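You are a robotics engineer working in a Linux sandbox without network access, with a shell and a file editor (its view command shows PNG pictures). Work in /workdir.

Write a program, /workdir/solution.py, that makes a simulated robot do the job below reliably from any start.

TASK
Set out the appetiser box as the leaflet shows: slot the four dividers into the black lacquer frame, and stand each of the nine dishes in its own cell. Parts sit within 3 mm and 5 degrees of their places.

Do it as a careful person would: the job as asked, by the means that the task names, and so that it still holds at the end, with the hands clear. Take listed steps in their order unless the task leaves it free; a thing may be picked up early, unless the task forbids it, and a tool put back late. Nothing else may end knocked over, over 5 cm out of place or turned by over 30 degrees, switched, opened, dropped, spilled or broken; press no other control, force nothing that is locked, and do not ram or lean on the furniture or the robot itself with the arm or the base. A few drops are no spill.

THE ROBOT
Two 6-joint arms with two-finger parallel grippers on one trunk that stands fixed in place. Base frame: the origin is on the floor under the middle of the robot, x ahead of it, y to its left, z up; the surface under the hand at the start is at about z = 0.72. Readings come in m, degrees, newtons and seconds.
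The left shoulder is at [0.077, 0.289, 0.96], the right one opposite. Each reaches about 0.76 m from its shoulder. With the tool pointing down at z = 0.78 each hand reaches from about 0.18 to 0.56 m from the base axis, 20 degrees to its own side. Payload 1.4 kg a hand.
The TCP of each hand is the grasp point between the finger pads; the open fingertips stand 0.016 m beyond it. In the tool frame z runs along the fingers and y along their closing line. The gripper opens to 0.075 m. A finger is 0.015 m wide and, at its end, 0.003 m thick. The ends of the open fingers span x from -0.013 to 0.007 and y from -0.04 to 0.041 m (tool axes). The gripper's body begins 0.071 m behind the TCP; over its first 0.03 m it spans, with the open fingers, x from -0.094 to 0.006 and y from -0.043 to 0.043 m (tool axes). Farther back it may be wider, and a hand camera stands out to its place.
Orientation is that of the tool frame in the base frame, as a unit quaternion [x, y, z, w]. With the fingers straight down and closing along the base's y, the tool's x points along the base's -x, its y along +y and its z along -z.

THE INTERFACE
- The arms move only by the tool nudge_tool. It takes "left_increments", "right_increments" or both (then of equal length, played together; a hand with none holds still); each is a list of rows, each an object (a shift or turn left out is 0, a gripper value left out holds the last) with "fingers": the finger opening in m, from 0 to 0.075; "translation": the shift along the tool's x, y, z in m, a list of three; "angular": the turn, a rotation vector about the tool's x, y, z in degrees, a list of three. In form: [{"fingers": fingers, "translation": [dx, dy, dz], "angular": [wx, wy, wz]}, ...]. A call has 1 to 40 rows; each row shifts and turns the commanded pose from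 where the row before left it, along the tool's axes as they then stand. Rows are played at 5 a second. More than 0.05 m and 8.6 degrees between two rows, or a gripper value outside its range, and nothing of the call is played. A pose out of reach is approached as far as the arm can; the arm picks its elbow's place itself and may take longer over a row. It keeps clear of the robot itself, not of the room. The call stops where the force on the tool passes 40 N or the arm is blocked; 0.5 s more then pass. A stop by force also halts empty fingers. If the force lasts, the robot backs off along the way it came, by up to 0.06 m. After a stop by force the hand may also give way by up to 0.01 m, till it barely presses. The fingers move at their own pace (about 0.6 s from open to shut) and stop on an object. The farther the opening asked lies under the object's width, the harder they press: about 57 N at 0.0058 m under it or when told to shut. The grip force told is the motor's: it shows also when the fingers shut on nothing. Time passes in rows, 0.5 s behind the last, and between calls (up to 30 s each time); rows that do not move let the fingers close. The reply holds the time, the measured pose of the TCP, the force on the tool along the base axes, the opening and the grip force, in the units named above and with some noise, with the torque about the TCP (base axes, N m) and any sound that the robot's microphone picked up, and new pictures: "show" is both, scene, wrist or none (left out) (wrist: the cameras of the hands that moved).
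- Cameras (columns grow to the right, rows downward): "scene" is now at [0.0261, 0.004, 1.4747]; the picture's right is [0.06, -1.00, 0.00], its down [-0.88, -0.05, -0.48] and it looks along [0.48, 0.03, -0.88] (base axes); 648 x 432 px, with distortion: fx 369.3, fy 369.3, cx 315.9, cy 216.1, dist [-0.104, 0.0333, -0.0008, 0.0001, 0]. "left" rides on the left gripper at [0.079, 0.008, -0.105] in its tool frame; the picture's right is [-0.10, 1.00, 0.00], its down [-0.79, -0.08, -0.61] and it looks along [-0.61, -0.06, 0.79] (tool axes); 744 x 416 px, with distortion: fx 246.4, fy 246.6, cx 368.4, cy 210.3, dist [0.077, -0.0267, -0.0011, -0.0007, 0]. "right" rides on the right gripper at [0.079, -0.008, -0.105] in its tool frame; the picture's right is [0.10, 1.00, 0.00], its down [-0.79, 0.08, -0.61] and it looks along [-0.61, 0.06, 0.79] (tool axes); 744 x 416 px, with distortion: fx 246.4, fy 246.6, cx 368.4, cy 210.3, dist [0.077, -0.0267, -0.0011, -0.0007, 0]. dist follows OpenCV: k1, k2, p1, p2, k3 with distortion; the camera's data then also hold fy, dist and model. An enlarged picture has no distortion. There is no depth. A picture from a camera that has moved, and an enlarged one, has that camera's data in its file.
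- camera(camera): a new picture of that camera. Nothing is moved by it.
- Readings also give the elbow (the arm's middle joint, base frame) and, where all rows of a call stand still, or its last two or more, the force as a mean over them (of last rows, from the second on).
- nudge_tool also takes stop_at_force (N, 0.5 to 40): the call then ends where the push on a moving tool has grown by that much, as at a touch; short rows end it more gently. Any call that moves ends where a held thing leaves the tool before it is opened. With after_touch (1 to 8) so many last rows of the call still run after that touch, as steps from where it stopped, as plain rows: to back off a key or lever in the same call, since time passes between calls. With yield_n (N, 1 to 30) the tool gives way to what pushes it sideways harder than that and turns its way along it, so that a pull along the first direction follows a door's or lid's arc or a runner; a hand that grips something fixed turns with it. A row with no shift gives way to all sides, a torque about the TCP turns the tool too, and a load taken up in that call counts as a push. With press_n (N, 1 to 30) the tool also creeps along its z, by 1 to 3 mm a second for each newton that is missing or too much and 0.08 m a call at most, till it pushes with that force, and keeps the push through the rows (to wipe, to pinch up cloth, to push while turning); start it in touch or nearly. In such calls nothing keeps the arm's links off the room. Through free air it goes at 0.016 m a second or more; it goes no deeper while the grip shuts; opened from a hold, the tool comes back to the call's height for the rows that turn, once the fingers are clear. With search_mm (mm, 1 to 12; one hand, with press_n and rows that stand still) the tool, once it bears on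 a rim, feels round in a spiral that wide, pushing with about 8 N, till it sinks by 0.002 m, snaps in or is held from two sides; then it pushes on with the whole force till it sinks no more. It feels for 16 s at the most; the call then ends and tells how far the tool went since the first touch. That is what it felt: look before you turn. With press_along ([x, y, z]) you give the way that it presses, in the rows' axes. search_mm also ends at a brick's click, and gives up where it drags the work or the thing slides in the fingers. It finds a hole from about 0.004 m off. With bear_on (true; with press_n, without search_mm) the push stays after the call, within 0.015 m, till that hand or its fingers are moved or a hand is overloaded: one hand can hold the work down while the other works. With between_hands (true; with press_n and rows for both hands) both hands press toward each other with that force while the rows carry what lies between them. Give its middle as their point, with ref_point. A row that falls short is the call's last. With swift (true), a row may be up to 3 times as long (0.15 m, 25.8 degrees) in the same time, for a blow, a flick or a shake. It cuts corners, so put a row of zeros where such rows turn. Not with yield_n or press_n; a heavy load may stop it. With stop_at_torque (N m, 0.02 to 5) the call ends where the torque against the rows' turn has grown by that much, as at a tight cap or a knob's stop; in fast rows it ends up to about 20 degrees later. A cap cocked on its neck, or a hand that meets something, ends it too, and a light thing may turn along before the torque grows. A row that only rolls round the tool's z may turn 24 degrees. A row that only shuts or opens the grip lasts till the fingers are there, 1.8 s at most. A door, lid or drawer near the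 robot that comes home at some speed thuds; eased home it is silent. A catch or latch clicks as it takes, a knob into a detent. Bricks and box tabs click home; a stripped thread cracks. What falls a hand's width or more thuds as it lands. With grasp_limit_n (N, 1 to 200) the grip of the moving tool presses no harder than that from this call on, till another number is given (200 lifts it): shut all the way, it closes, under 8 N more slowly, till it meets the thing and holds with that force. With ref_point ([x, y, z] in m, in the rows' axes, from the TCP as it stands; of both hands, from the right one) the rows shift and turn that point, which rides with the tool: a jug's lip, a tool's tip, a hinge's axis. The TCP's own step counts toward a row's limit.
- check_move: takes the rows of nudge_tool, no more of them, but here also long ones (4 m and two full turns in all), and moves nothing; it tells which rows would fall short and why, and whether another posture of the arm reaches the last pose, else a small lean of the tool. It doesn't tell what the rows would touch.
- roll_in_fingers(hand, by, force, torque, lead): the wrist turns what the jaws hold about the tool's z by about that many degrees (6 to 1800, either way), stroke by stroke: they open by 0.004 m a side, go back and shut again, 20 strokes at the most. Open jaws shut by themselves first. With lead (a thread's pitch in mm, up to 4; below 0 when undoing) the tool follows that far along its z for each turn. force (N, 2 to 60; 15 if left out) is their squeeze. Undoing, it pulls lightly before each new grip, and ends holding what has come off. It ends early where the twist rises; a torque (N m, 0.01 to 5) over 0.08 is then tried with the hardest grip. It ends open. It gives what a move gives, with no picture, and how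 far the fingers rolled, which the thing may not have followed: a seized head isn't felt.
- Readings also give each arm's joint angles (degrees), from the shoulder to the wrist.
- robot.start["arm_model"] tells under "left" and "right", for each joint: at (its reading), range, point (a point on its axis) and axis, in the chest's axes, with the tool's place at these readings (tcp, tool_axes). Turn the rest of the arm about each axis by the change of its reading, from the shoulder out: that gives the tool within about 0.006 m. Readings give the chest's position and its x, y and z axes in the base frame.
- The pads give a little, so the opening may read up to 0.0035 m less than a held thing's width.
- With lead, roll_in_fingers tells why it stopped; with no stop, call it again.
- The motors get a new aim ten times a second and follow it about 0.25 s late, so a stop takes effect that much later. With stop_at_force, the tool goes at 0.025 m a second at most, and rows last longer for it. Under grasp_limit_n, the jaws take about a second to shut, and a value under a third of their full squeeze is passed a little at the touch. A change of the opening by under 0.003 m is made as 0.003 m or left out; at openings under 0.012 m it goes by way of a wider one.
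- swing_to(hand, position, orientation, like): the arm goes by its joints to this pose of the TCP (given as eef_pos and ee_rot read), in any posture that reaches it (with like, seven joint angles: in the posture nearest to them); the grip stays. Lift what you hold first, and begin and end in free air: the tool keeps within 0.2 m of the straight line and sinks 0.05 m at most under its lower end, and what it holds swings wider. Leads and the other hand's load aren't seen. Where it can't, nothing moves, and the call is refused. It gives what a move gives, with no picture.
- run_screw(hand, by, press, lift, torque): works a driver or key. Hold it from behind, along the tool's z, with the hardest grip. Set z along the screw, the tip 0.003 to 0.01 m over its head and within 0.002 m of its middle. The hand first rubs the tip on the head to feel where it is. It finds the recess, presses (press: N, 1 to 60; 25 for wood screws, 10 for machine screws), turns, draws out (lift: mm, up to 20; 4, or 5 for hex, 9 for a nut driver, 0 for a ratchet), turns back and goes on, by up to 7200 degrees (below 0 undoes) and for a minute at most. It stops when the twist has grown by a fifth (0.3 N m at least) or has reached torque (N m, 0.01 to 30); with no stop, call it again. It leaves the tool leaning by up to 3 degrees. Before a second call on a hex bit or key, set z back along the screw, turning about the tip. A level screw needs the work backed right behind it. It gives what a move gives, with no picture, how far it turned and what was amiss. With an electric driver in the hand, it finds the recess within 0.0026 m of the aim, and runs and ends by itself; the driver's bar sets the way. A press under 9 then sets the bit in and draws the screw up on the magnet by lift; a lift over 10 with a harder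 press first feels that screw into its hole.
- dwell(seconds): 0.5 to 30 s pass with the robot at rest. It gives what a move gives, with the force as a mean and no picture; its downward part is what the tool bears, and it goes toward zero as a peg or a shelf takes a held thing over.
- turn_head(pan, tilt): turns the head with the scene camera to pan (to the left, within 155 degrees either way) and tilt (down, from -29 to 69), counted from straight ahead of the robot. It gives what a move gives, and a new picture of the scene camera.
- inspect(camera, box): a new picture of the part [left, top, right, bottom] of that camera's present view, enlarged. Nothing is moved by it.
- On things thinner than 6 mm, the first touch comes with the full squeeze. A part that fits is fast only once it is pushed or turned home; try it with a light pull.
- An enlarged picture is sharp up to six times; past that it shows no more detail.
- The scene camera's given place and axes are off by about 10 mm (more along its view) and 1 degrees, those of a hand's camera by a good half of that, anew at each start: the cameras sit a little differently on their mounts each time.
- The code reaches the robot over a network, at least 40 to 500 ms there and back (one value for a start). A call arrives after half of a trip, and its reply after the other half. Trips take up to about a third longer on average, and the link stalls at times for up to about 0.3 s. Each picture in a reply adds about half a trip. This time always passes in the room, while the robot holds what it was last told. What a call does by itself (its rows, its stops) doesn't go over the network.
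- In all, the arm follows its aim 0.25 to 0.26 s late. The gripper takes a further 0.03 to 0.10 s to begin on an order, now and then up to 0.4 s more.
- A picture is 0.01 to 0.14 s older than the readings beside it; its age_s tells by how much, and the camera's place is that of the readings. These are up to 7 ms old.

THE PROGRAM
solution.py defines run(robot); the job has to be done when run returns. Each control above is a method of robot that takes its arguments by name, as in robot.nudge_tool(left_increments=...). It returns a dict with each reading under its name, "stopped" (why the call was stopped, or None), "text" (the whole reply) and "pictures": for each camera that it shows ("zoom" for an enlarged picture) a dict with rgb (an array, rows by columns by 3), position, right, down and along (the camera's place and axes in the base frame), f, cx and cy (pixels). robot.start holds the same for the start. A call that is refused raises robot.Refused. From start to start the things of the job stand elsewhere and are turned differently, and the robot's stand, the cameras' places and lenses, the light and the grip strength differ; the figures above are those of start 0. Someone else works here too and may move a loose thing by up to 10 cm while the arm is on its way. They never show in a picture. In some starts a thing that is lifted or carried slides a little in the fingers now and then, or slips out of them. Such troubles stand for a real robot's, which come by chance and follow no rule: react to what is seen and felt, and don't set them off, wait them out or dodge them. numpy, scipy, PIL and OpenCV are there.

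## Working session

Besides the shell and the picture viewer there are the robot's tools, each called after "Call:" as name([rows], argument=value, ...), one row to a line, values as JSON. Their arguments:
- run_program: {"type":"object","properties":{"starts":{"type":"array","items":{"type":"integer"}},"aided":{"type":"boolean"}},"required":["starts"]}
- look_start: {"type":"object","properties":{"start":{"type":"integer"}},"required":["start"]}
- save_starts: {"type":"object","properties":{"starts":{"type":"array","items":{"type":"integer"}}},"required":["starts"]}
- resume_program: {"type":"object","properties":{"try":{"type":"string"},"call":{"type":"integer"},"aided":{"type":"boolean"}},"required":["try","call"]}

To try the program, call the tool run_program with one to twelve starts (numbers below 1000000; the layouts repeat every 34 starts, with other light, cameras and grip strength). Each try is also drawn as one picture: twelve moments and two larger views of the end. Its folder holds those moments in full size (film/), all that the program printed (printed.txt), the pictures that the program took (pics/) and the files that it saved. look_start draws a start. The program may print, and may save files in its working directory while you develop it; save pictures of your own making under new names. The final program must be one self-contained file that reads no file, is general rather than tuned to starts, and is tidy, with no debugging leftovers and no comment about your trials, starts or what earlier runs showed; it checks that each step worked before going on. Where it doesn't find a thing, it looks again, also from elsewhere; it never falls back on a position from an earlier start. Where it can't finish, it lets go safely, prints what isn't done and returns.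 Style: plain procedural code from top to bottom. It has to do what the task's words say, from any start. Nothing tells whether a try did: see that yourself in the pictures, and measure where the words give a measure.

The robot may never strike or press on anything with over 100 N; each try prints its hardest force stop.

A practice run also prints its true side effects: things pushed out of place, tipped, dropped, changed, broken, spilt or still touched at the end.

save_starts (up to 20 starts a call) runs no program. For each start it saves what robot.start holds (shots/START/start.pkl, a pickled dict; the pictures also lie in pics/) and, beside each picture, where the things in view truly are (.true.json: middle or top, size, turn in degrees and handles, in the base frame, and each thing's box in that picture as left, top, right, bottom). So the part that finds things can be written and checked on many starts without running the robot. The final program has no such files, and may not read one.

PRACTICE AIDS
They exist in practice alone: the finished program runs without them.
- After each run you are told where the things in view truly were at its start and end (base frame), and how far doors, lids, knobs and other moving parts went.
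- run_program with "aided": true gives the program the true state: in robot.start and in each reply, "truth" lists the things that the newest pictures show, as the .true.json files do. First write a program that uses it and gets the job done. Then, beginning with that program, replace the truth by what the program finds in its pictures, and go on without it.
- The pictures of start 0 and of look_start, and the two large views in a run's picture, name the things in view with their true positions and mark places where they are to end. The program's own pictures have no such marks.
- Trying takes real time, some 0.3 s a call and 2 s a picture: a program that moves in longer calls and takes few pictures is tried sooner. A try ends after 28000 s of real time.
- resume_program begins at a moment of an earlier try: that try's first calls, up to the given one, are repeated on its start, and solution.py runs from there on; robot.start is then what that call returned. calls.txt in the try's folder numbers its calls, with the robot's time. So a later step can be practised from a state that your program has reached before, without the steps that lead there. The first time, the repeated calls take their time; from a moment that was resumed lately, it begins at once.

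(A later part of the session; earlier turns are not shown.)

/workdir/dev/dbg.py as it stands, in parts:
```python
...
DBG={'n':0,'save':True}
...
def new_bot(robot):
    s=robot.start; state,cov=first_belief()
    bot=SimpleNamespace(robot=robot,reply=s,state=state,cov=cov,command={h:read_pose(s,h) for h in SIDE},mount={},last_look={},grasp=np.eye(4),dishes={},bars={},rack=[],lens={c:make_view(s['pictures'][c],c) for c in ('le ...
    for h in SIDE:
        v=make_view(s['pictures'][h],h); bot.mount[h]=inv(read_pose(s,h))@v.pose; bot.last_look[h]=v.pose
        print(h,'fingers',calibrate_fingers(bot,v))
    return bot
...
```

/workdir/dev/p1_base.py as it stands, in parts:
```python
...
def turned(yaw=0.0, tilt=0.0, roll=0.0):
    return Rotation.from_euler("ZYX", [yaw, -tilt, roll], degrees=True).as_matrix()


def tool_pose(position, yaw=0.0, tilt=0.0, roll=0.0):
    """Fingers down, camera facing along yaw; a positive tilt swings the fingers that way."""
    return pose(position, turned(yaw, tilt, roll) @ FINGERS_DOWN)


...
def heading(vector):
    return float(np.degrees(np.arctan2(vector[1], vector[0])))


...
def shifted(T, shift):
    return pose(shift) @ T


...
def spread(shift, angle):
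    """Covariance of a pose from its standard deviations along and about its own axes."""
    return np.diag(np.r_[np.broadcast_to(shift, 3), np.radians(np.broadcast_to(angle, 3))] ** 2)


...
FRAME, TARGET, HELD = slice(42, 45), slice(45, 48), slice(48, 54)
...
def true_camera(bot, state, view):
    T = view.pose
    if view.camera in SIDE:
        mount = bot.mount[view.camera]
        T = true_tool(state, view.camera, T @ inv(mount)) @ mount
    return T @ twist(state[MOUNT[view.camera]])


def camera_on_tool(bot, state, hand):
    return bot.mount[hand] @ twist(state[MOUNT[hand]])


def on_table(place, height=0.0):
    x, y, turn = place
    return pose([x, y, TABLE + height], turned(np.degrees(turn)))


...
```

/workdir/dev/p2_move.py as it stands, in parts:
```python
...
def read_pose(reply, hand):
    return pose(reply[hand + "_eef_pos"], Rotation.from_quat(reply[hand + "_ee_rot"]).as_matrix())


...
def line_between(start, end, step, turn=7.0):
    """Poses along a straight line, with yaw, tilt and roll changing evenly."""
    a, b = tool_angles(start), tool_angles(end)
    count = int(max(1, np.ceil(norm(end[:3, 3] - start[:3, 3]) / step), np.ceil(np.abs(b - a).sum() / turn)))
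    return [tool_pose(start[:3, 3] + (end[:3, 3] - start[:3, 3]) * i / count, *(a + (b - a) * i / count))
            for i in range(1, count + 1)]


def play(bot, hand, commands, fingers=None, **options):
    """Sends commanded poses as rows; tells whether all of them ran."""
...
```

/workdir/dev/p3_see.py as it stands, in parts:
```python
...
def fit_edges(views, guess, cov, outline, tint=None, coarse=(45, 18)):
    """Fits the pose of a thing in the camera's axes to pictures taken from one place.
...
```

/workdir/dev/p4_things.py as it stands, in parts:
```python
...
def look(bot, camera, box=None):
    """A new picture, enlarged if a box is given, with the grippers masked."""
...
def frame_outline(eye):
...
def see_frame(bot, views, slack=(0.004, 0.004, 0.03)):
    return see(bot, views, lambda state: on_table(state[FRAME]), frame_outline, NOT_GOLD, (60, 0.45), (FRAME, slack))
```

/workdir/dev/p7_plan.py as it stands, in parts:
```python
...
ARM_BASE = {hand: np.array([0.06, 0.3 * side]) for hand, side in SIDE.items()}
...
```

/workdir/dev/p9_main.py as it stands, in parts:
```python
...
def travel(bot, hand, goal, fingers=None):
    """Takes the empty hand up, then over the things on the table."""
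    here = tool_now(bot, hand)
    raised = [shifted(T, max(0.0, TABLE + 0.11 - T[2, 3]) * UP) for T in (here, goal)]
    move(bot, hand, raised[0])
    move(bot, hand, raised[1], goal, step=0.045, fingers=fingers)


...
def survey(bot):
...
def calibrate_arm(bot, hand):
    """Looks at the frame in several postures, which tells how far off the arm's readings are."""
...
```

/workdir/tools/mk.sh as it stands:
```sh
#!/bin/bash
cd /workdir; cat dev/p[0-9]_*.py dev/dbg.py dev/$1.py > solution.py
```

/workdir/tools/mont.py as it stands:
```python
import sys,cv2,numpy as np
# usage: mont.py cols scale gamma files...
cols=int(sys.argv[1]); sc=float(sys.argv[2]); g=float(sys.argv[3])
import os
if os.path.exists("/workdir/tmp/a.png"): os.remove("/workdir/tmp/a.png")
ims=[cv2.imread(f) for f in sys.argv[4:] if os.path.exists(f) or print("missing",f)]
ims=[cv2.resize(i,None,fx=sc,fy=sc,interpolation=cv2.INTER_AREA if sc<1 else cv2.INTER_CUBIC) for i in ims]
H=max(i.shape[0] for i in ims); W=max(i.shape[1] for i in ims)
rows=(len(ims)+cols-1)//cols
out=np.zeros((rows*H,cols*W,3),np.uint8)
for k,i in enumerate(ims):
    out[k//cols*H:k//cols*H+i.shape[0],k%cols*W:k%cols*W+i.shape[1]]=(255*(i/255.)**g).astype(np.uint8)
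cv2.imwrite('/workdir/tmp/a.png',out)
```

View /workdir/tmp/a.png

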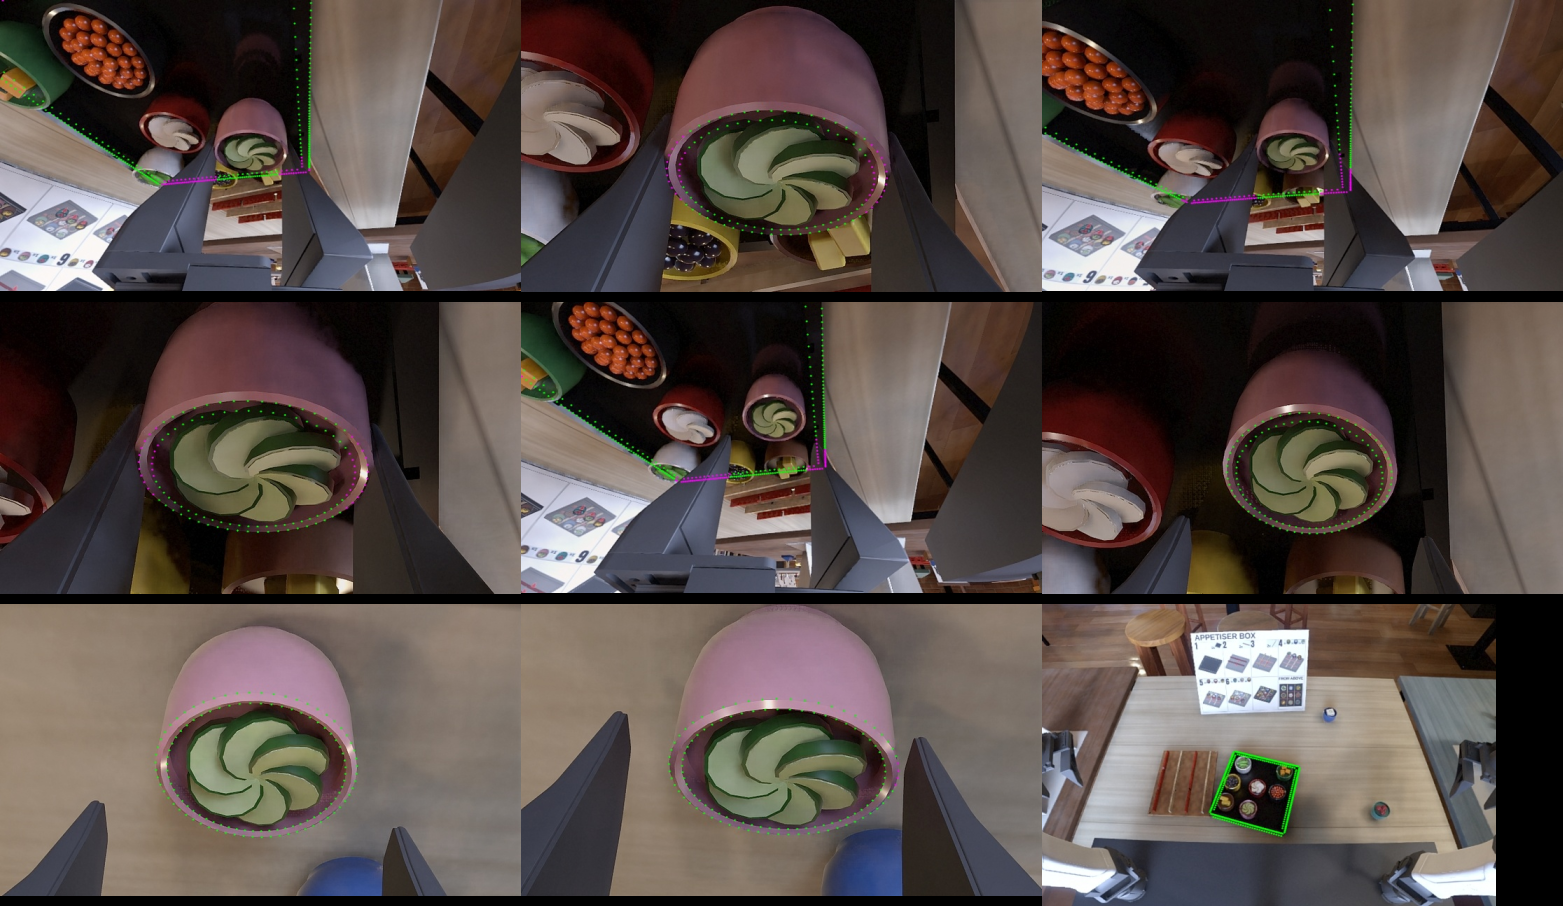

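```bash
cd /workdir && awk '/== edamame/,/== tofu/' runs/018_start37/printed.txt | grep -v outline; awk '/== black/,/== radish/' runs/018_start37/printed.txt | tr -s ' '; python3 tools/mont.py 3 0.7 1 runs/018_start37/d00[234]_* runs/018_start36/d00[567]_*; ls -la --time-style=full-iso runs/018_start3*/printed.txt runs/018_start3*/d001* | cut -c25-
```

```text
== edamame right survey err [ 5. -2.  0.] 9 604
   examine err [3.4  1.94 0.  ]
   namespace(spot=array([0.4505, 0.0754]), tilt=25, take_yaw=23.363692799171393, put_yaw=43.87163780081303)
   close [ 0.01 -0.83 42.37  0.   24.97 -0.3 ]
   miss [ -2.56  -0.89 -29.98] held [-4.31  0.08  2.74  0.2   0.42 -0.  ]
   miss [ 0.9   2.13 -2.17] held [-4.3   0.12  2.97  0.19  0.39 -0.  ]
   miss [-1.3   0.17 -4.15] held [-4.61  0.37  2.93  0.17  0.37 -0.  ]
   miss [ 0.12  0.23 -3.08] held [-4.78  0.27  2.97  0.18  0.34 -0.  ]
   stands True [-3.71 -4.88  0.  ]
   TRUE [-3.4  -5.94  0.  ] 0.75 0
== tofu right survey err [10. -3.  0.] 9 647
== black bean right survey err [ 8. -3. 0.] 9 666
 [39] rim_outline found=107 share=0.89 surprise=1.0
 examine err [ 6. -0.83 0. ]
 namespace(spot=array([0.3811, 0.0946]), tilt=15, take_yaw=1.3924162215070466, put_yaw=50.86078550490242)
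 [40] rim_outline found=107 share=0.89 surprise=1.1
 [41] rim_outline found=86 share=0.72 surprise=0.5
 close [ 0.36 0.02 40.86 -0. 15.02 0.06]
 [42] frame_outline found=126 share=0.71 surprise=2.6
 [43] rim_outline found=42 share=0.49 surprise=9.1
 miss [ -2.05 6.51 -21.92] held [-1.02 0.6 4.94 0.07 6.15 -0. ]
 [44] frame_outline found=100 share=0.57 surprise=3.9
 [45] rim_outline found=38 share=0.44 surprise=1.2
 miss [-2.83 9.9 -1.84] held [-1.31 0.73 5.29 0.05 5.87 -0. ]
 [46] frame_outline found=88 share=0.53 surprise=1.1
 [47] rim_outline found=45 share=0.52 surprise=2.1
 miss [-0.03 -4.02 -2.75] held [-1.15 0.99 5.68 0.11 6.01 -0. ]
 [48] frame_outline found=91 share=0.56 surprise=1.2
 [49] rim_outline found=44 share=0.51 surprise=1.2
 miss [ 2.17 -1.97 -0.24] held [-1.19 0.87 5.32 0.12 5.98 -0. ]
 [50] frame_outline found=127 share=0.70 surprise=3.6
 [51] rim_outline found=112 share=0.93 surprise=3.8
 stands True [-0.69 7.47 0. ]
 TRUE [-3.06 7.63 0. ] 0.75 0
 [52] frame_outline found=318 share=0.80 surprise=0.4
== radish right survey err [ 8. -4. 0.] 9 693
 94137 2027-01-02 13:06:45.030408880 +0000 runs/018_start36/d001_frame_outline0.jpg
 11586 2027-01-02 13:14:07.684603750 +0000 runs/018_start36/printed.txt
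 87827 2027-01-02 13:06:44.132449975 +0000 runs/018_start37/d001_frame_outline0.jpg
 11468 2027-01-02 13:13:15.576602433 +0000 runs/018_start37/printed.txt
```

View /workdir/tmp/a.png

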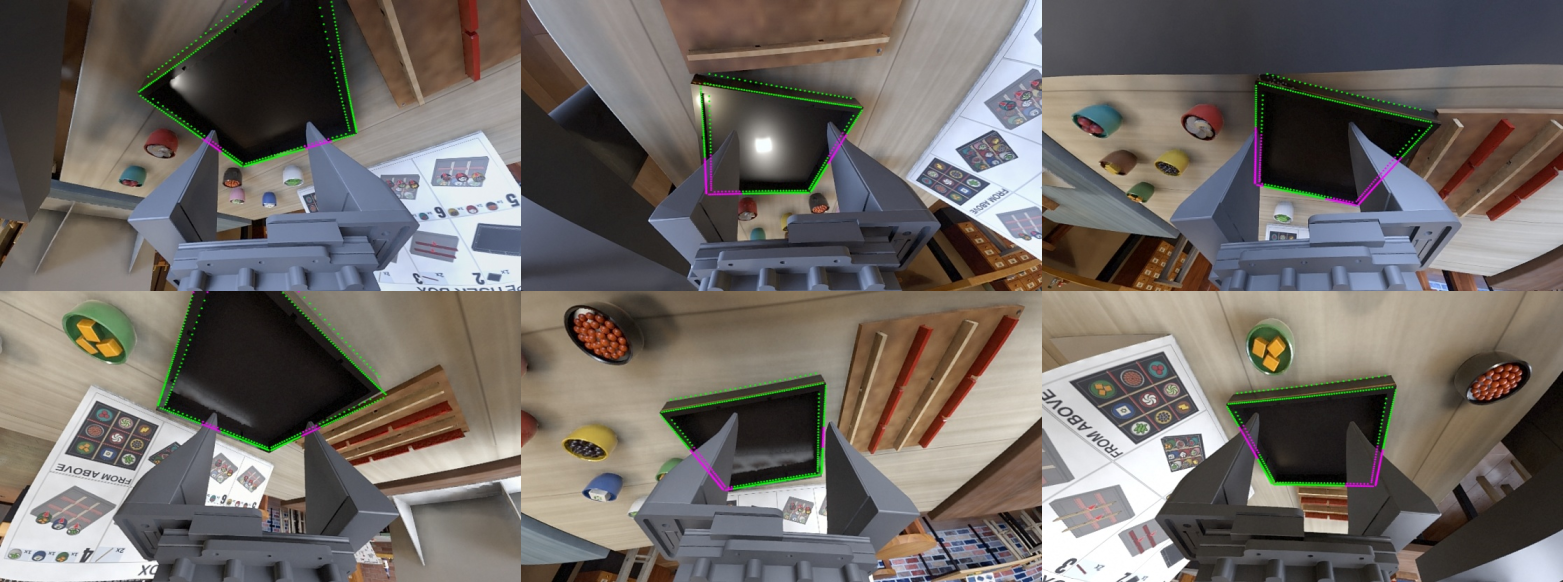

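Call:
run_program(starts=[34,42,53,59], aided=true)

```text
start 34: the program ran to its end; ended at 381 s after 256 calls; force stops 0; side effects: hb low1 is still touched; picture: runs/019_start34/film.png
truly, at the start (base frame, m): lacquer frame middle [0.568, 0.118, 0.735], turned -61.0 degrees; red divider middle [0.44, 0.448, 0.735], turned 0.0 degrees; pale divider middle [0.44, 0.396, 0.735], turned 0.0 degrees; red divider middle [0.44, 0.344, 0.735], turned 0.0 degrees; pale divider middle [0.44, 0.292, 0.735], turned 0.0 degrees; edamame dish middle [0.352, 0.022, 0.742], turned 22.0 degrees; tofu dish middle [0.521, -0.239, 0.742], turned 68.0 degrees; pumpkin dish middle [0.528, -0.114, 0.742], turned 108.0 degrees; black bean dish middle [0.702, -0.133, 0.742], turned -114.0 degrees; radish dish middle [0.349, -0.197, 0.742], turned 91.0 degrees; roe dish middle [0.553, -0.362, 0.742], turned -81.0 degrees; omelette dish middle [0.36, 0.1, 0.742], turned 174.0 degrees; cucumber dish middle [0.264, -0.071, 0.742], turned 132.0 degrees; plum dish middle [0.419, -0.106, 0.742], turned 139.0 degrees; sushi boat leaflet middle [0.43, 0.891, 0.873], turned 180.0 degrees
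truly, at the end (base frame, m): lacquer frame middle [0.45, -0.006, 0.735], turned -89.0 degrees; red divider middle [0.44, 0.448, 0.735], turned 0.0 degrees; pale divider middle [0.44, 0.396, 0.735], turned 0.0 degrees; red divider middle [0.485, -0.017, 0.799], turned -91.0 degrees; pale divider middle [0.44, 0.292, 0.735], turned 0.0 degrees; edamame dish middle [0.455, -0.198, 0.742], turned 14.0 degrees; tofu dish middle [0.521, -0.239, 0.742], turned 68.0 degrees; pumpkin dish middle [0.447, -0.286, 0.742], turned 88.0 degrees; black bean dish middle [0.702, -0.133, 0.742], turned -114.0 degrees; radish dish middle [0.349, -0.197, 0.742], turned 91.0 degrees; omelette dish middle [0.333, 0.198, 0.742], turned -172.0 degrees; cucumber dish middle [0.264, -0.071, 0.742], turned 132.0 degrees; plum dish middle [0.387, -0.345, 0.742], turned 102.0 degrees; appetiser leaflet middle [0.847, 0.14, 0.853], turned -88.0 degrees
.97 23.57  0.13  5.87  0.36] held [  2.94  -0.51   1.28   0.14 -23.71   0.38] [True, True] [-0.6, 1.4, 0.5]
   [147] frame_l found=183 share=0.83 surprise=3.1
   [148] frame_r found=251 share=0.70 surprise=1.5
   [149] held_bar_r found=66 share=0.87 surprise=2.0
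   bar [ 3.19 -0.01 21.23 -0.41  6.12  0.88] held [  2.98  -0.51   0.84   0.14 -23.11   0.38] [True, False] [0.4, 0.4, -1.0]
   [150] frame_l found=178 share=0.82 surprise=1.8
   [151] frame_r found=251 share=0.70 surprise=1.4
   [152] held_bar_r found=66 share=0.87 surprise=1.0
   bar [ 1.96 -0.18 21.14 -0.49  5.46  0.85] held [  3.01  -0.5    0.48   0.15 -22.75   0.38] [True, False] [1.5, -0.9, 0.8]
   [153] frame_l found=179 share=0.83 surprise=1.7
   [154] frame_r found=249 share=0.70 surprise=1.4
   [155] held_bar_r found=65 share=0.87 surprise=0.8
   bar [-0.59  0.28 19.62 -0.63  5.05  0.68] held [  3.02  -0.5    0.17   0.15 -22.81   0.39] [True, False] [0.7, -0.5, -0.8]
TROUBLE the red divider won't go into its grooves

start 42: the program ran to its end; ended at 294 s after 214 calls; force stops 0; side effects: hb low1 is still touched; picture: runs/019_start42/film.png
truly, at the start (base frame, m): lacquer frame middle [0.619, 0.015, 0.735], turned -97.0 degrees; red divider middle [0.54, 0.348, 0.735], turned 0.0 degrees; pale divider middle [0.54, 0.296, 0.735], turned 0.0 degrees; red divider middle [0.54, 0.244, 0.735], turned 0.0 degrees; pale divider middle [0.54, 0.192, 0.735], turned 0.0 degrees; edamame dish middle [0.428, -0.224, 0.742], turned -77.0 degrees; tofu dish middle [0.559, -0.346, 0.742], turned -109.0 degrees; pumpkin dish middle [0.39, -0.046, 0.742], turned -87.0 degrees; black bean dish middle [0.679, -0.183, 0.742], turned 135.0 degrees; radish dish middle [0.456, -0.432, 0.742], turned -44.0 degrees; roe dish middle [0.783, -0.203, 0.742], turned 144.0 degrees; omelette dish middle [0.657, -0.342, 0.742], turned -178.0 degrees; cucumber dish middle [0.358, -0.132, 0.742], turned -113.0 degrees; plum dish middle [0.747, -0.386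, 0.742], turned 47.0 degrees; sushi boat leaflet middle [0.53, 0.791, 0.873], turned 180.0 degrees
truly, at the end (base frame, m): lacquer frame middle [0.445, -0.022, 0.735], turned -91.0 degrees; red divider middle [0.54, 0.348, 0.735], turned 0.0 degrees; pale divider middle [0.54, 0.296, 0.735], turned 0.0 degrees; red divider middle [0.484, -0.024, 0.782], turned -90.0 degrees; pale divider middle [0.54, 0.192, 0.735], turned 0.0 degrees; edamame dish middle [0.428, -0.224, 0.742], turned -77.0 degrees; tofu dish middle [0.559, -0.346, 0.742], turned -109.0 degrees; pumpkin dish middle [0.516, -0.227, 0.742], turned -115.0 degrees; black bean dish middle [0.679, -0.183, 0.742], turned 135.0 degrees; radish dish middle [0.456, -0.432, 0.742], turned -44.0 degrees; roe dish middle [0.783, -0.203, 0.742], turned 144.0 degrees; omelette dish middle [0.657, -0.342, 0.742], turned -178.0 degrees; cucumber dish middle [0.375, -0.302, 0.742], turned -143.0 degrees; plum dish middle [0.747, -0.386, 0.742], turned 47.0 degrees; appetiser leaflet middle [0.928, 0.092, 0.853], turned -100.0 degrees
e=4.1
   bar [ 4.35  0.22 12.01 -0.84  4.14  0.08] held [-1.8  -0.47  4.3   0.04 -3.07  0.21] [True, False] [-3.9, 2.1, 1.1]
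   [133] frame_l found=180 share=0.68 surprise=0.7
   [134] frame_r found=278 share=0.73 surprise=0.4
   [135] held_bar_r found=72 share=0.89 surprise=8.1
   bar [ 5.47  0.67  8.3  -0.14  5.37 -0.19] held [-1.8  -0.47  4.28  0.04 -7.05  0.21] [True, False] [-0.4, -0.4, -0.3]
   [136] frame_l found=168 share=0.67 surprise=0.6
   [137] frame_r found=276 share=0.73 surprise=0.3
   [138] held_bar_r found=75 share=0.91 surprise=8.3
   bar [6.85 1.81 5.63 0.31 5.91 0.09] held [ -1.8   -0.47   5.55   0.04 -11.19   0.21] [True, False] [3.8, -4.9, 1.9]
   [139] frame_l found=163 share=0.68 surprise=0.4
   [140] frame_r found=268 share=0.72 surprise=0.6
   [141] held_bar_r found=76 share=0.90 surprise=7.1
   bar [7.35 2.76 6.28 0.41 5.63 0.66] held [ -1.8   -0.47   6.09   0.04 -14.76   0.21] [True, False] [4.6, -4.8, 3.2]
TROUBLE the red divider won't go into its grooves

start 53: the program ran to its end; ended at 365 s after 242 calls; force stops 0; side effects: hb low1 is still touched; picture: runs/019_start53/film.png
truly, at the start (base frame, m): lacquer frame middle [0.497, 0.116, 0.735], turned -111.0 degrees; red divider middle [0.54, 0.448, 0.735], turned 0.0 degrees; pale divider middle [0.54, 0.396, 0.735], turned 0.0 degrees; red divider middle [0.54, 0.344, 0.735], turned 0.0 degrees; pale divider middle [0.54, 0.292, 0.735], turned 0.0 degrees; edamame dish middle [0.475, -0.262, 0.742], turned -176.0 degrees; tofu dish middle [0.47, -0.117, 0.742], turned 147.0 degrees; pumpkin dish middle [0.733, -0.037, 0.742], turned -134.0 degrees; black bean dish middle [0.513, -0.402, 0.742], turned 148.0 degrees; radish dish middle [0.663, -0.305, 0.742], turned -23.0 degrees; roe dish middle [0.587, -0.188, 0.742], turned -167.0 degrees; omelette dish middle [0.383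, -0.238, 0.742], turned -45.0 degrees; cucumber dish middle [0.62, -0.105, 0.742], turned 85.0 degrees; plum dish middle [0.382, -0.151, 0.742], turned 65.0 degrees; lantern leaflet middle [0.48, -0.711, 0.873], turned 0.0 degrees
truly, at the end (base frame, m): lacquer frame middle [0.442, -0.028, 0.735], turned -90.0 degrees; red divider middle [0.54, 0.448, 0.735], turned 0.0 degrees; pale divider middle [0.54, 0.396, 0.735], turned 0.0 degrees; red divider middle [0.477, -0.026, 0.767], turned -90.0 degrees; pale divider middle [0.54, 0.292, 0.735], turned 0.0 degrees; edamame dish middle [0.475, -0.262, 0.742], turned -176.0 degrees; pumpkin dish middle [0.733, -0.037, 0.742], turned -134.0 degrees; radish dish middle [0.663, -0.305, 0.742], turned -23.0 degrees; roe dish middle [0.587, -0.188, 0.742], turned -167.0 degrees; omelette dish middle [0.383, -0.238, 0.742], turned -45.0 degrees; cucumber dish middle [0.62, -0.105, 0.742], turned 85.0 degrees; plum dish middle [0.378, -0.401, 0.742], turned 22.0 degrees; appetiser leaflet middle [0.915, 0.101, 0.853], turned -94.0 degrees
 12.21  0.29  1.58 -0.09] held [  1.15   0.11   2.21   0.05 -14.72   0.05] [True, False] [-1.9, 1.4, 0.8]
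   [151] frame_l found=175 share=0.74 surprise=1.0
   [152] frame_r found=249 share=0.71 surprise=0.5
   [153] held_bar_r found=72 share=0.88 surprise=0.4
   bar [ 0.58 -0.29  9.54 -0.05  1.23  0.08] held [  1.17   0.11   1.99   0.05 -14.63   0.05] [True, False] [2.3, -2.5, -0.6]
   [154] frame_l found=149 share=0.69 surprise=1.0
   [155] frame_r found=250 share=0.75 surprise=0.4
   [156] held_bar_r found=68 share=0.94 surprise=0.8
   bar [ 0.56 -0.17  1.99  0.04  0.25  0.73] held [  1.19   0.12   1.75   0.05 -14.72   0.05] [True, False] [-1.2, -0.7, 5.1]
   [157] frame_l found=146 share=0.68 surprise=1.2
   [158] frame_r found=245 share=0.74 surprise=0.4
   [159] held_bar_r found=70 share=0.97 surprise=0.5
   bar [ 0.21 -0.14  2.04  0.01 -0.03  1.08] held [  1.19   0.12   1.63   0.05 -14.73   0.05] [True, False] [0.5, -1.9, 14.3]
TROUBLE the red divider won't go into its grooves

start 59: the program ran to its end; ended at 106 s after 61 calls; force stops 0; side effects: none; picture: runs/019_start59/film.png
truly, at the start (base frame, m): lacquer frame middle [0.616, 0.119, 0.735], turned 92.0 degrees; red divider middle [0.49, 0.498, 0.735], turned 0.0 degrees; pale divider middle [0.49, 0.446, 0.735], turned 0.0 degrees; red divider middle [0.49, 0.394, 0.735], turned 0.0 degrees; pale divider middle [0.49, 0.342, 0.735], turned 0.0 degrees; edamame dish middle [0.645, -0.301, 0.742], turned 8.0 degrees; tofu dish middle [0.736, -0.123, 0.742], turned -20.0 degrees; pumpkin dish middle [0.381, 0.253, 0.742], turned 154.0 degrees; black bean dish middle [0.446, -0.022, 0.742], turned 78.0 degrees; radish dish middle [0.306, -0.252, 0.742], turned -28.0 degrees; roe dish middle [0.6, -0.127, 0.742], turned 103.0 degrees; omelette dish middle [0.329, -0.056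, 0.742], turned 2.0 degrees; cucumber dish middle [0.34, 0.073, 0.742], turned -176.0 degrees; plum dish middle [0.55, -0.321, 0.742], turned -80.0 degrees; lantern leaflet middle [0.43, -0.661, 0.873], turned 0.0 degrees
truly, at the end (base frame, m): lacquer frame middle [0.616, 0.119, 0.735], turned 92.0 degrees; red divider middle [0.49, 0.498, 0.735], turned 0.0 degrees; pale divider middle [0.49, 0.446, 0.735], turned 0.0 degrees; red divider middle [0.49, 0.394, 0.735], turned 0.0 degrees; pale divider middle [0.49, 0.342, 0.735], turned 0.0 degrees; edamame dish middle [0.645, -0.301, 0.742], turned 8.0 degrees; tofu dish middle [0.736, -0.123, 0.742], turned -20.0 degrees; pumpkin dish middle [0.381, 0.253, 0.742], turned 154.0 degrees; black bean dish middle [0.446, -0.022, 0.742], turned 78.0 degrees; radish dish middle [0.306, -0.252, 0.742], turned -28.0 degrees; roe dish middle [0.6, -0.127, 0.742], turned 103.0 degrees; omelette dish middle [0.329, -0.056, 0.742], turned 2.0 degrees; cucumber dish middle [0.34, 0.073, 0.742], turned -176.0 degrees; plum dish middle [0.55, -0.321, 0.742], turned -80.0 degrees
1
TROUBLE the rim of the black bean dish can't be made out
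   [10] frame_s found=322 share=0.81 surprise=1.1
== frame [0.6143 0.1204 0.0422] ['black bean', 'omelette', 'cucumber']
   [11] standing_dish_r found=39 share=0.33 surprise=2.1
TROUBLE the rim of the black bean dish can't be made out
   [12] frame_s found=324 share=0.81 surprise=0.7
== frame [0.6144 0.1204 0.0414] ['black bean', 'omelette', 'cucumber']
   [13] standing_dish_r found=42 share=0.35 surprise=1.6
TROUBLE the rim of the black bean dish can't be made out
   [14] frame_s found=321 share=0.81 surprise=0.6
== frame [0.6144 0.1203 0.0409] ['black bean', 'omelette', 'cucumber']
   [15] standing_dish_r found=36 share=0.30 surprise=1.5
TROUBLE the rim of the black bean dish can't be made out
   [16] frame_s found=321 share=0.80 surprise=0.5
== frame [0.6144 0.1203 0.0407] ['black bean', 'omelette', 'cucumber']
   [17] standing_dish_r found=36 share=0.30 surprise=0.6
TROUBLE the rim of the black bean dish can't be made out
```

```bash
cd /workdir && for s in 34 42 53; do echo "#### $s"; grep -E "==|drag|aside|TROUB|close|   bar" runs/019_start$s/printed.txt | tr -s ' ' | sed 's/namespace//; s/array//; s/\([0-9]\.[0-9]\{3\}\)[0-9]*/\1/g' | head -28 | cut -c1-150; done
```

```text
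#### 34
== frame [0.558 0.124 0.517] ['edamame', 'pumpkin', 'omelette', 'plum']
 aside edamame left (spot=([ 0.44, -0.2 ]), tilt=40, take_yaw=-44.997, put_yaw=-52.765)
 close [ 0.12 0.75 41.76 -0. 39.89 0.16]
== frame [0.560 0.123 0.514] ['pumpkin', 'omelette', 'plum']
 aside pumpkin right (spot=([ 0.44, -0.28]), tilt=10, take_yaw=22.595, put_yaw=3.012)
 close [-0.15 -0.44 42.16 -0. 9.93 0.11]
== frame [0.561 0.124 0.516] ['omelette', 'plum']
 aside omelette left (spot=([0.32, 0.2 ]), tilt=0, take_yaw=-34.629, put_yaw=-21.037)
 close [-0.72 1.13 42.03 -0. 0.47 -0.18]
== frame [0.560 0.125 0.516] ['plum']
 aside plum right (spot=([ 0.38, -0.34]), tilt=0, take_yaw=29.636, put_yaw=-7.125)
 close [ 0.26 0.94 40.78 0. 0.25 0.1 ]
== frame [0.560 0.125 0.516] []
 drag left 17 [-0.112 0. 0.03 ] [-90. -0. 0.] [0.560 0.125 0.516] [0.495 0.057 0.258] [ 0.43 -0.01 0. ]
 dragged [ 0.440 -0.004 0.009]
== bar ('red', -90, 0.036)
 bar [ 5.14 -0.08 43.64 0.54 3.46 0.86] held [-0.72 -0.17 0.07 -0.13 0.35 0.23] [True, True] [0.9, -0.7, -0.7]
 bar [ 3.97 0.02 31.28 0.21 3.82 0.21] held [-1.44 -0.22 -0.2 -0.02 0.16 0.23] [True, True] [-0.6, -0.2, 1.0]
 bar [-0.96 -1. 27.13 0.18 3.55 -0.06] held [-1.4 -0.15 0.08 -0.03 0.03 0.24] [True, True] [-0.1, -0.1, -0.9]
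 bar [ 1.3 2.7 30.25 0.15 3.96 0.56] held [-1.44 -0.16 -0.01 -0.02 -0.02 0.24] [True, True] [-3.9, 2.1, -0.4]
 bar [-0.37 -0.9 26.07 0.2 3.62 -0.01] held [-1.5 -0.17 -0.1 0. 0.06 0.24] [True, True] [3.0, -1.0, -0.9]
 bar [ 2.16 0.41 19.36 0.01 3.46 0.12] held [-1.49 -0.17 -0.53 0.01 0.38 0.24] [True, False] [-1.3, 0.7, 1.0]
 bar [ 3.25 -0.53 12.88 -0.09 3.46 -0.05] held [-1.47 -0.16 -0.96 0.02 0.44 0.25] [True, False] [3.6, -2.2, -1.4]
 bar [-0.55 0.35 15.16 -0.22 1.33 0.22] held [-1.46 -0.16 -1.28 0.02 0.37 0.25] [True, False] [-3.2, 2.2, 1.1]
 bar [-0.68 -0.69 11.83 0.05 0.8 -0.26] held [-1.45 -0.16 -1.59 0.02 0.33 0.25] [True, False] [-2.3, 1.1, -0.2]
 bar [-0.25 -0.29 2.66 0.1 0.2 -0.11] held [-1.45 -0.16 -1.89 0.02 0.27 0.25] [True, False] [-3.7, 3.4, 5.6]
 bar [-0.16 0.3 2.77 -0.21 0.37 0.13] held [-1.44 -0.16 -2.12 0.03 -1.08 0.25] [True, False] [0.6, -0.1, 14.6]
 bar [ 3.4 -0.85 37.57 0.01 4.12 -0.02] held [-1.13 -0.18 -0.99 0.02 -1.61 0.26] [True, True] [-0.6, 0.0, 0.5]
#### 42
== frame [ 0.621 0.020 -0.115] ['pumpkin', 'cucumber']
 aside pumpkin right (spot=([ 0.52, -0.22]), tilt=5, take_yaw=38.123, put_yaw=9.865)
 close [-1.5 -0.23 42.79 0. 4.93 0.8 ]
== frame [ 0.623 0.020 -0.111] ['cucumber']
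 aside cucumber right (spot=([ 0.38, -0.3 ]), tilt=0, take_yaw=29.576, put_yaw=4.969e-14)
 close [ 0.94 -1.74 41.91 -0. 0.17 0.2 ]
== frame [ 0.622 0.019 -0.112] []
 drag left 17 [-0.112 0. 0.03 ] [-90. 24. 0.] [ 0.622 0.019 -0.112] [ 0.526 -0.005 -0.056] [ 0.43 -0.03 0. ]
 dragged [ 0.445 -0.026 0.006]
== bar ('red', -90, 0.036)
 bar [ 3.81 1.55 42.81 0.27 2.99 0.31] held [-1.04 -0.39 2.56 0.17 0.62 0.18] [True, True] [-1.6, 0.6, 0.1]
 bar [-0.03 -1.69 26.31 0.06 3.31 -0.32] held [-1. -0.38 3.23 0.17 0.6 0.21] [True, True] [2.7, -0.9, 0.2]
 bar [ 1.89 1.24 26.79 -0.01 3.6 0.06] held [-1.18 -0.45 3.62 0.14 0.62 0.23] [True, True] [3.0, -2.0, -1.1]
 bar [ 1.7 1.05 26.64 -0.01 3.6 0.04] held [-1.38 -0.47 3.46 0.15 0.63 0.23] [True, True] [1.2, -0.7, -0.7]
 bar [ 0.96 -1.89 18.36 -0.08 3.33 -0.27] held [-1.41 -0.47 3.61 0.15 0.61 0.23] [True, False] [1.3, -0.9, -0.4]
 bar [ 1.93 -2.03 11.23 0.18 4.42 -0.34] held [-1.41 -0.47 3.41 0.15 -0.08 0.23] [True, False] [4.2, -1.3, 0.3]
 bar [ 1.07 -1.88 14.08 0.12 3.81 -0.87] held [-1.42 -0.47 3.2 0.15 -2.31 0.23] [True, False] [-5.3, 3.9, 1.7]
 bar [ 1.54 -1.8 8.42 0.2 5.47 -0.41] held [-1.43 -0.47 3.49 0.15 -7.35 0.23] [True, False] [-5.3, 3.2, 0.0]
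 bar [ 2.61 -1.87 6.83 0.58 5.74 -0.37] held [ -1.43 -0.47 5.25 0.15 -12.46 0.23] [True, False] [-1.8, 1.0, -0.1]
 bar [ 3.63 -2.11 5.08 0.65 5.87 -0.25] held [ -1.43 -0.47 6.24 0.16 -17.2 0.22] [True, False] [-2.3, 1.0, 0.4]
 bar [-1.27 -4.76 32.53 0.51 5.61 -1.05] held [ -0.41 -0.4 9.65 0.18 -17.4 0.15] [True, True] [0.7, -0.8, -1.3]
 bar [-1. -3.59 32.82 0.49 5.79 -1.01] held [ 0.15 -0.39 9.94 0.13 -17.21 0.13] [True, True] [-1.2, 0.7, -0.1]
 bar [-2.78 -4.07 30.18 0.56 5.16 -1.09] held [ -0.03 -0.37 10.1 0.11 -17.22 0.1 ] [True, True] [1.3, -1.8, -0.7]
 bar [ 0.29 -0.96 31.68 0.18 5.52 -0.24] held [ 0.18 -0.32 9.95 0.09 -17.25 0.11] [True, True] [-0.6, 1.2, 0.2]
 bar [-0.42 -1.91 30.48 0.26 5.22 -0.56] held [ 0.23 -0.35 10.07 0.07 -17.14 0.12] [True, True] [0.1, 0.3, -0.3]
 bar [-0.25 -1.97 28. -0.01 4.61 -0.5 ] held [ 0.25 -0.35 9.88 0.08 -16.97 0.12] [True, False] [1.0, 0.0, -0.3]
 bar [ 1.16 -0.53 25.8 -0.04 4.65 -0.13] held [ 0.25 -0.35 10.04 0.08 -16.75 0.12] [True, False] [-0.7, 0.3, 0.4]
 bar [ 1.42 -1.63 22.58 0.26 4.22 -0.03] held [ 0.26 -0.34 9.9 0.08 -16.72 0.12] [True, False] [-0.3, -0.8, -2.1]
#### 53
== frame [ 0.495 0.123 -0.348 ] ['tofu', 'plum']
 aside tofu right (spot=([ 0.42, -0.32]), tilt=0, take_yaw=24.355, put_yaw=-3.179)
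 close [-0.31 0.35 41.28 0. 0.01 -0.24]
== frame [ 0.495 0.125 -0.348] ['plum']
 aside plum right (spot=([ 0.38, -0.4 ]), tilt=0, take_yaw=25.215, put_yaw=-17.354)
 close [-0.51 1.41 40.03 -0. 0.23 0.28]
== frame [ 0.495 0.125 -0.348] []
 drag left 17 [0. 0.112 0.03 ] [ 0. 12. 0.] [ 0.495 0.125 -0.348] [ 0.462 0.047 -0.174] [ 0.43 -0.03 0. ]
 dragged [ 0.445 -0.013 0.007]
== frame [ 0.446 -0.012 0.011 ] []
 drag left 17 [0. 0.112 0.03 ] [ 0. -0. 0.] [ 0.446 -0.012 0.011 ] [ 0.438 -0.021 0.005] [ 0.43 -0.03 0. ]
 dragged [ 0.441 -0.021 0.014]
== bar ('red', -90, 0.036)
 bar [ 0.61 -0.09 41.57 0.02 2.95 0.07] held [-0.28 0.12 -0.27 0.1 -0.09 0.28] [True, True] [1.3, -1.0, 0.9]
 bar [ 3.06 0.99 28.83 -0.16 3.74 0.22] held [-0.4 0.01 -0.59 0.16 -0.32 0.26] [True, True] [2.5, -1.8, 0.9]
 bar [ 0. -4.35 27.71 -0.1 3.28 -0.66] held [-0.79 0.12 0.13 0.11 -0.27 0.22] [True, True] [0.7, 0.1, 0.6]
 bar [ 2.94 1.44 27.07 0.11 3.7 0.09] held [-0.43 0.09 1.04 0.09 -0.28 0.19] [True, True] [2.9, -1.8, -1.1]
 bar [ 1.84 0.07 25.48 0.15 3.57 -0.02] held [-0.71 0.04 1.32 0.08 -0.28 0.18] [True, True] [2.1, -2.8, -0.5]
 bar [ 4.15 2.75 17.69 0.13 4.08 0.47] held [-0.69 0.05 0.91 0.08 -0.14 0.17] [True, False] [-1.9, 0.1, 1.0]
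 bar [ 4.12 2.14 13.93 -0.1 2.9 -0.08] held [-0.68 0.05 0.39 0.09 -0.64 0.17] [True, False] [-4.0, 2.5, 2.4]
 bar [ 4.72 1.95 9.81 -0.07 4.11 0.34] held [-0.68 0.05 -0.38 0.09 -3.15 0.17] [True, False] [4.0, -3.4, 2.2]
 bar [ 4.57 0.94 12.76 -0.3 3.23 -0.28] held [-0.68 0.05 -0.5 0.09 -4.78 0.17] [True, False] [-2.6, 1.3, 0.2]
 bar [ 1.13 -1.47 10.39 -0.01 3.65 -0.59] held [-0.68 0.05 -1.16 0.09 -7.73 0.17] [True, False] [-4.2, 2.1, 0.7]
 bar [ 2.6 4.29 35.09 0.02 4.02 0.58] held [ 0.64 -0.16 0.68 0.09 -8.08 0.13] [True, True] [2.5, -1.7, -0.3]
 bar [ 2.73 3.46 30.63 0.13 4.07 0.34] held [ 0.3 0.03 -0.6 0.08 -8.29 0.12] [True, True] [-4.3, 2.6, 1.1]
 bar [-1.21 -1.03 25.22 0.2 3.5 -0.4 ] held [ 0.64 0.01 -0.28 0.06 -8.16 0.11] [True, True] [3.4, -3.5, -0.7]
 bar [ 2.96 1.16 28.97 0.12 3.9 -0.01] held [ 0.71 0.05 -0.09 0.05 -7.75 0.08] [True, True] [-1.2, 0.7, -0.1]
 bar [ 4.05 -4.08 18.37 -0.21 3.52 -0.35] held [ 0.69 0.04 0.18 0.05 -7.69 0.09] [True, False] [3.8, -3.4, 0.0]
```

```bash
cd /workdir && ls runs/019_start53 | grep -v -E "^[df][0-9]" ; sed -n 100,112p runs/019_start53/calls.txt | cut -c1-260; grep -n -m12 -B4 "   bar" runs/019_start53/printed.txt | cut -c1-70 | head -34
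```

```text
calls.txt
film
film.png
pics
printed.txt
solution.py
100 181.8 s camera
101 182.2 s inspect
102 184.1 s nudge_tool
103 184.4 s camera
104 184.8 s inspect
105 186.3 s nudge_tool
106 188.6 s nudge_tool
107 192.5 s nudge_tool
108 192.7 s inspect
109 193.1 s camera
110 193.8 s inspect
111 195.8 s nudge_tool
112 196.0 s inspect
43-   [28] frame_l found=280 share=0.80 surprise=2.2
44-   [29] frame_r found=297 share=0.76 surprise=2.5
45-   [30] held_bar_r found=190 share=0.84 surprise=2.1
46-   [31] held_bar_l found=86 share=0.82 surprise=0.3
47:   bar [ 0.61 -0.09 41.57  0.02  2.95  0.07] held [-0.28  0.12 -0.2
48-   [32] frame_l found=267 share=0.78 surprise=0.8
49-   [33] frame_r found=295 share=0.77 surprise=1.2
50-   [34] held_bar_r found=207 share=0.92 surprise=0.8
51-   [35] held_bar_l found=93 share=0.89 surprise=1.3
52:   bar [ 3.06  0.99 28.83 -0.16  3.74  0.22] held [-0.4   0.01 -0.5
53-   [36] frame_l found=262 share=0.76 surprise=4.5
54-   [37] frame_r found=296 share=0.77 surprise=2.7
55-   [38] held_bar_r found=188 share=0.82 surprise=3.4
56-   [39] held_bar_l found=95 share=0.90 surprise=2.1
57:   bar [ 0.   -4.35 27.71 -0.1   3.28 -0.66] held [-0.79  0.12  0.1
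58-   [40] frame_l found=275 share=0.79 surprise=1.1
59-   [41] frame_r found=293 share=0.76 surprise=1.0
60-   [42] held_bar_r found=195 share=0.86 surprise=2.1
61-   [43] held_bar_l found=97 share=0.92 surprise=2.0
62:   bar [ 2.94  1.44 27.07  0.11  3.7   0.09] held [-0.43  0.09  1.0
63-   [44] frame_l found=267 share=0.78 surprise=0.8
64-   [45] frame_r found=290 share=0.75 surprise=0.7
65-   [46] held_bar_r found=191 share=0.84 surprise=1.3
66-   [47] held_bar_l found=94 share=0.89 surprise=1.3
67:   bar [ 1.84  0.07 25.48  0.15  3.57 -0.02] held [-0.71  0.04  1.3
68-   [48] frame_l found=228 share=0.79 surprise=0.7
69-   [49] frame_r found=284 share=0.75 surprise=0.7
70-   [50] held_bar_r found=67 share=0.85 surprise=1.6
71:   bar [ 4.15  2.75 17.69  0.13  4.08  0.47] held [-0.69  0.05  0.9
72-   [51] frame_l found=233 share=0.82 surprise=1.1
73-   [52] frame_r found=283 share=0.75 surprise=0.5
74-   [53] held_bar_r found=69 share=0.87 surprise=2.0
75:   bar [ 4.12  2.14 13.93 -0.1   2.9  -0.08] held [-0.68  0.05  0.3
76-   [54] frame_l found=211 share=0.81 surprise=1.3
```

```bash
cd /workdir && cat > dev/e10.py <<'E'
def run(robot):
    DBG['save']=False; DBG['say']=0
    bot=new_bot(robot)
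    robot.turn_head(pan=0,tilt=58)
    survey(bot); calibrate_arm(bot,'left'); h='left'
    T0=tool_pose([0.48,0.04,0.80],-90,10)
    travel(bot,h,T0,0.02); see_frame(bot,[look(bot,h)]); see_frame(bot,[look(bot,h)])
    C0=bot.command[h]; out=turned(heading(T0[:2,3]-ARM_BASE[h])); ref=None
    F=on_table(bot.state[FRAME])
    def obs():
        v=look(bot,h); g=inv(true_camera(bot,bot.state,v))@F
        fit=fit_edges([v],g,spread(0.004,1),lambda e:frame_outline(e,[]))
        return F@inv(fit.pose)@inv(camera_on_tool(bot,bot.state,h))
    seq=[(0,0,0),(1,0,0),(2,0,0),(3,0,0),(5,0,0),(4,0,0),(3,0,0),(2,0,0),(0,0,0),(0,0,-4),(0,0,-13),(0,0,0),(0,2,0),(0,4,0),(0,2,0),(0,0,0),(-8,0,0),(0,0,0),(8,0,0),(0,0,0)]
    for d in seq:
        play(bot,h,line_between(bot.command[h],shifted(C0,out@d/1000),0.003))
        R=read_pose(bot.reply,h); A=obs(); J=np.array(bot.reply['left_joint angles'])
        if ref is None: ref=(R,A,J)
        f=lambda X,Y:np.r_[(X[:3,3]-Y[:3,3])@out*1000,np.degrees(Rotation.from_matrix(X[:3,:3]@Y[:3,:3].T).as_rotvec()@out)[1]].round(1)
        print(d,'rd',f(R,C0),'cam',f(A,ref[1]),'F',(np.array(bot.reply['left_ft_force'])@out).round(1)[[0,2]])
E
tools/mk.sh e10
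```

```text
(no output)
```

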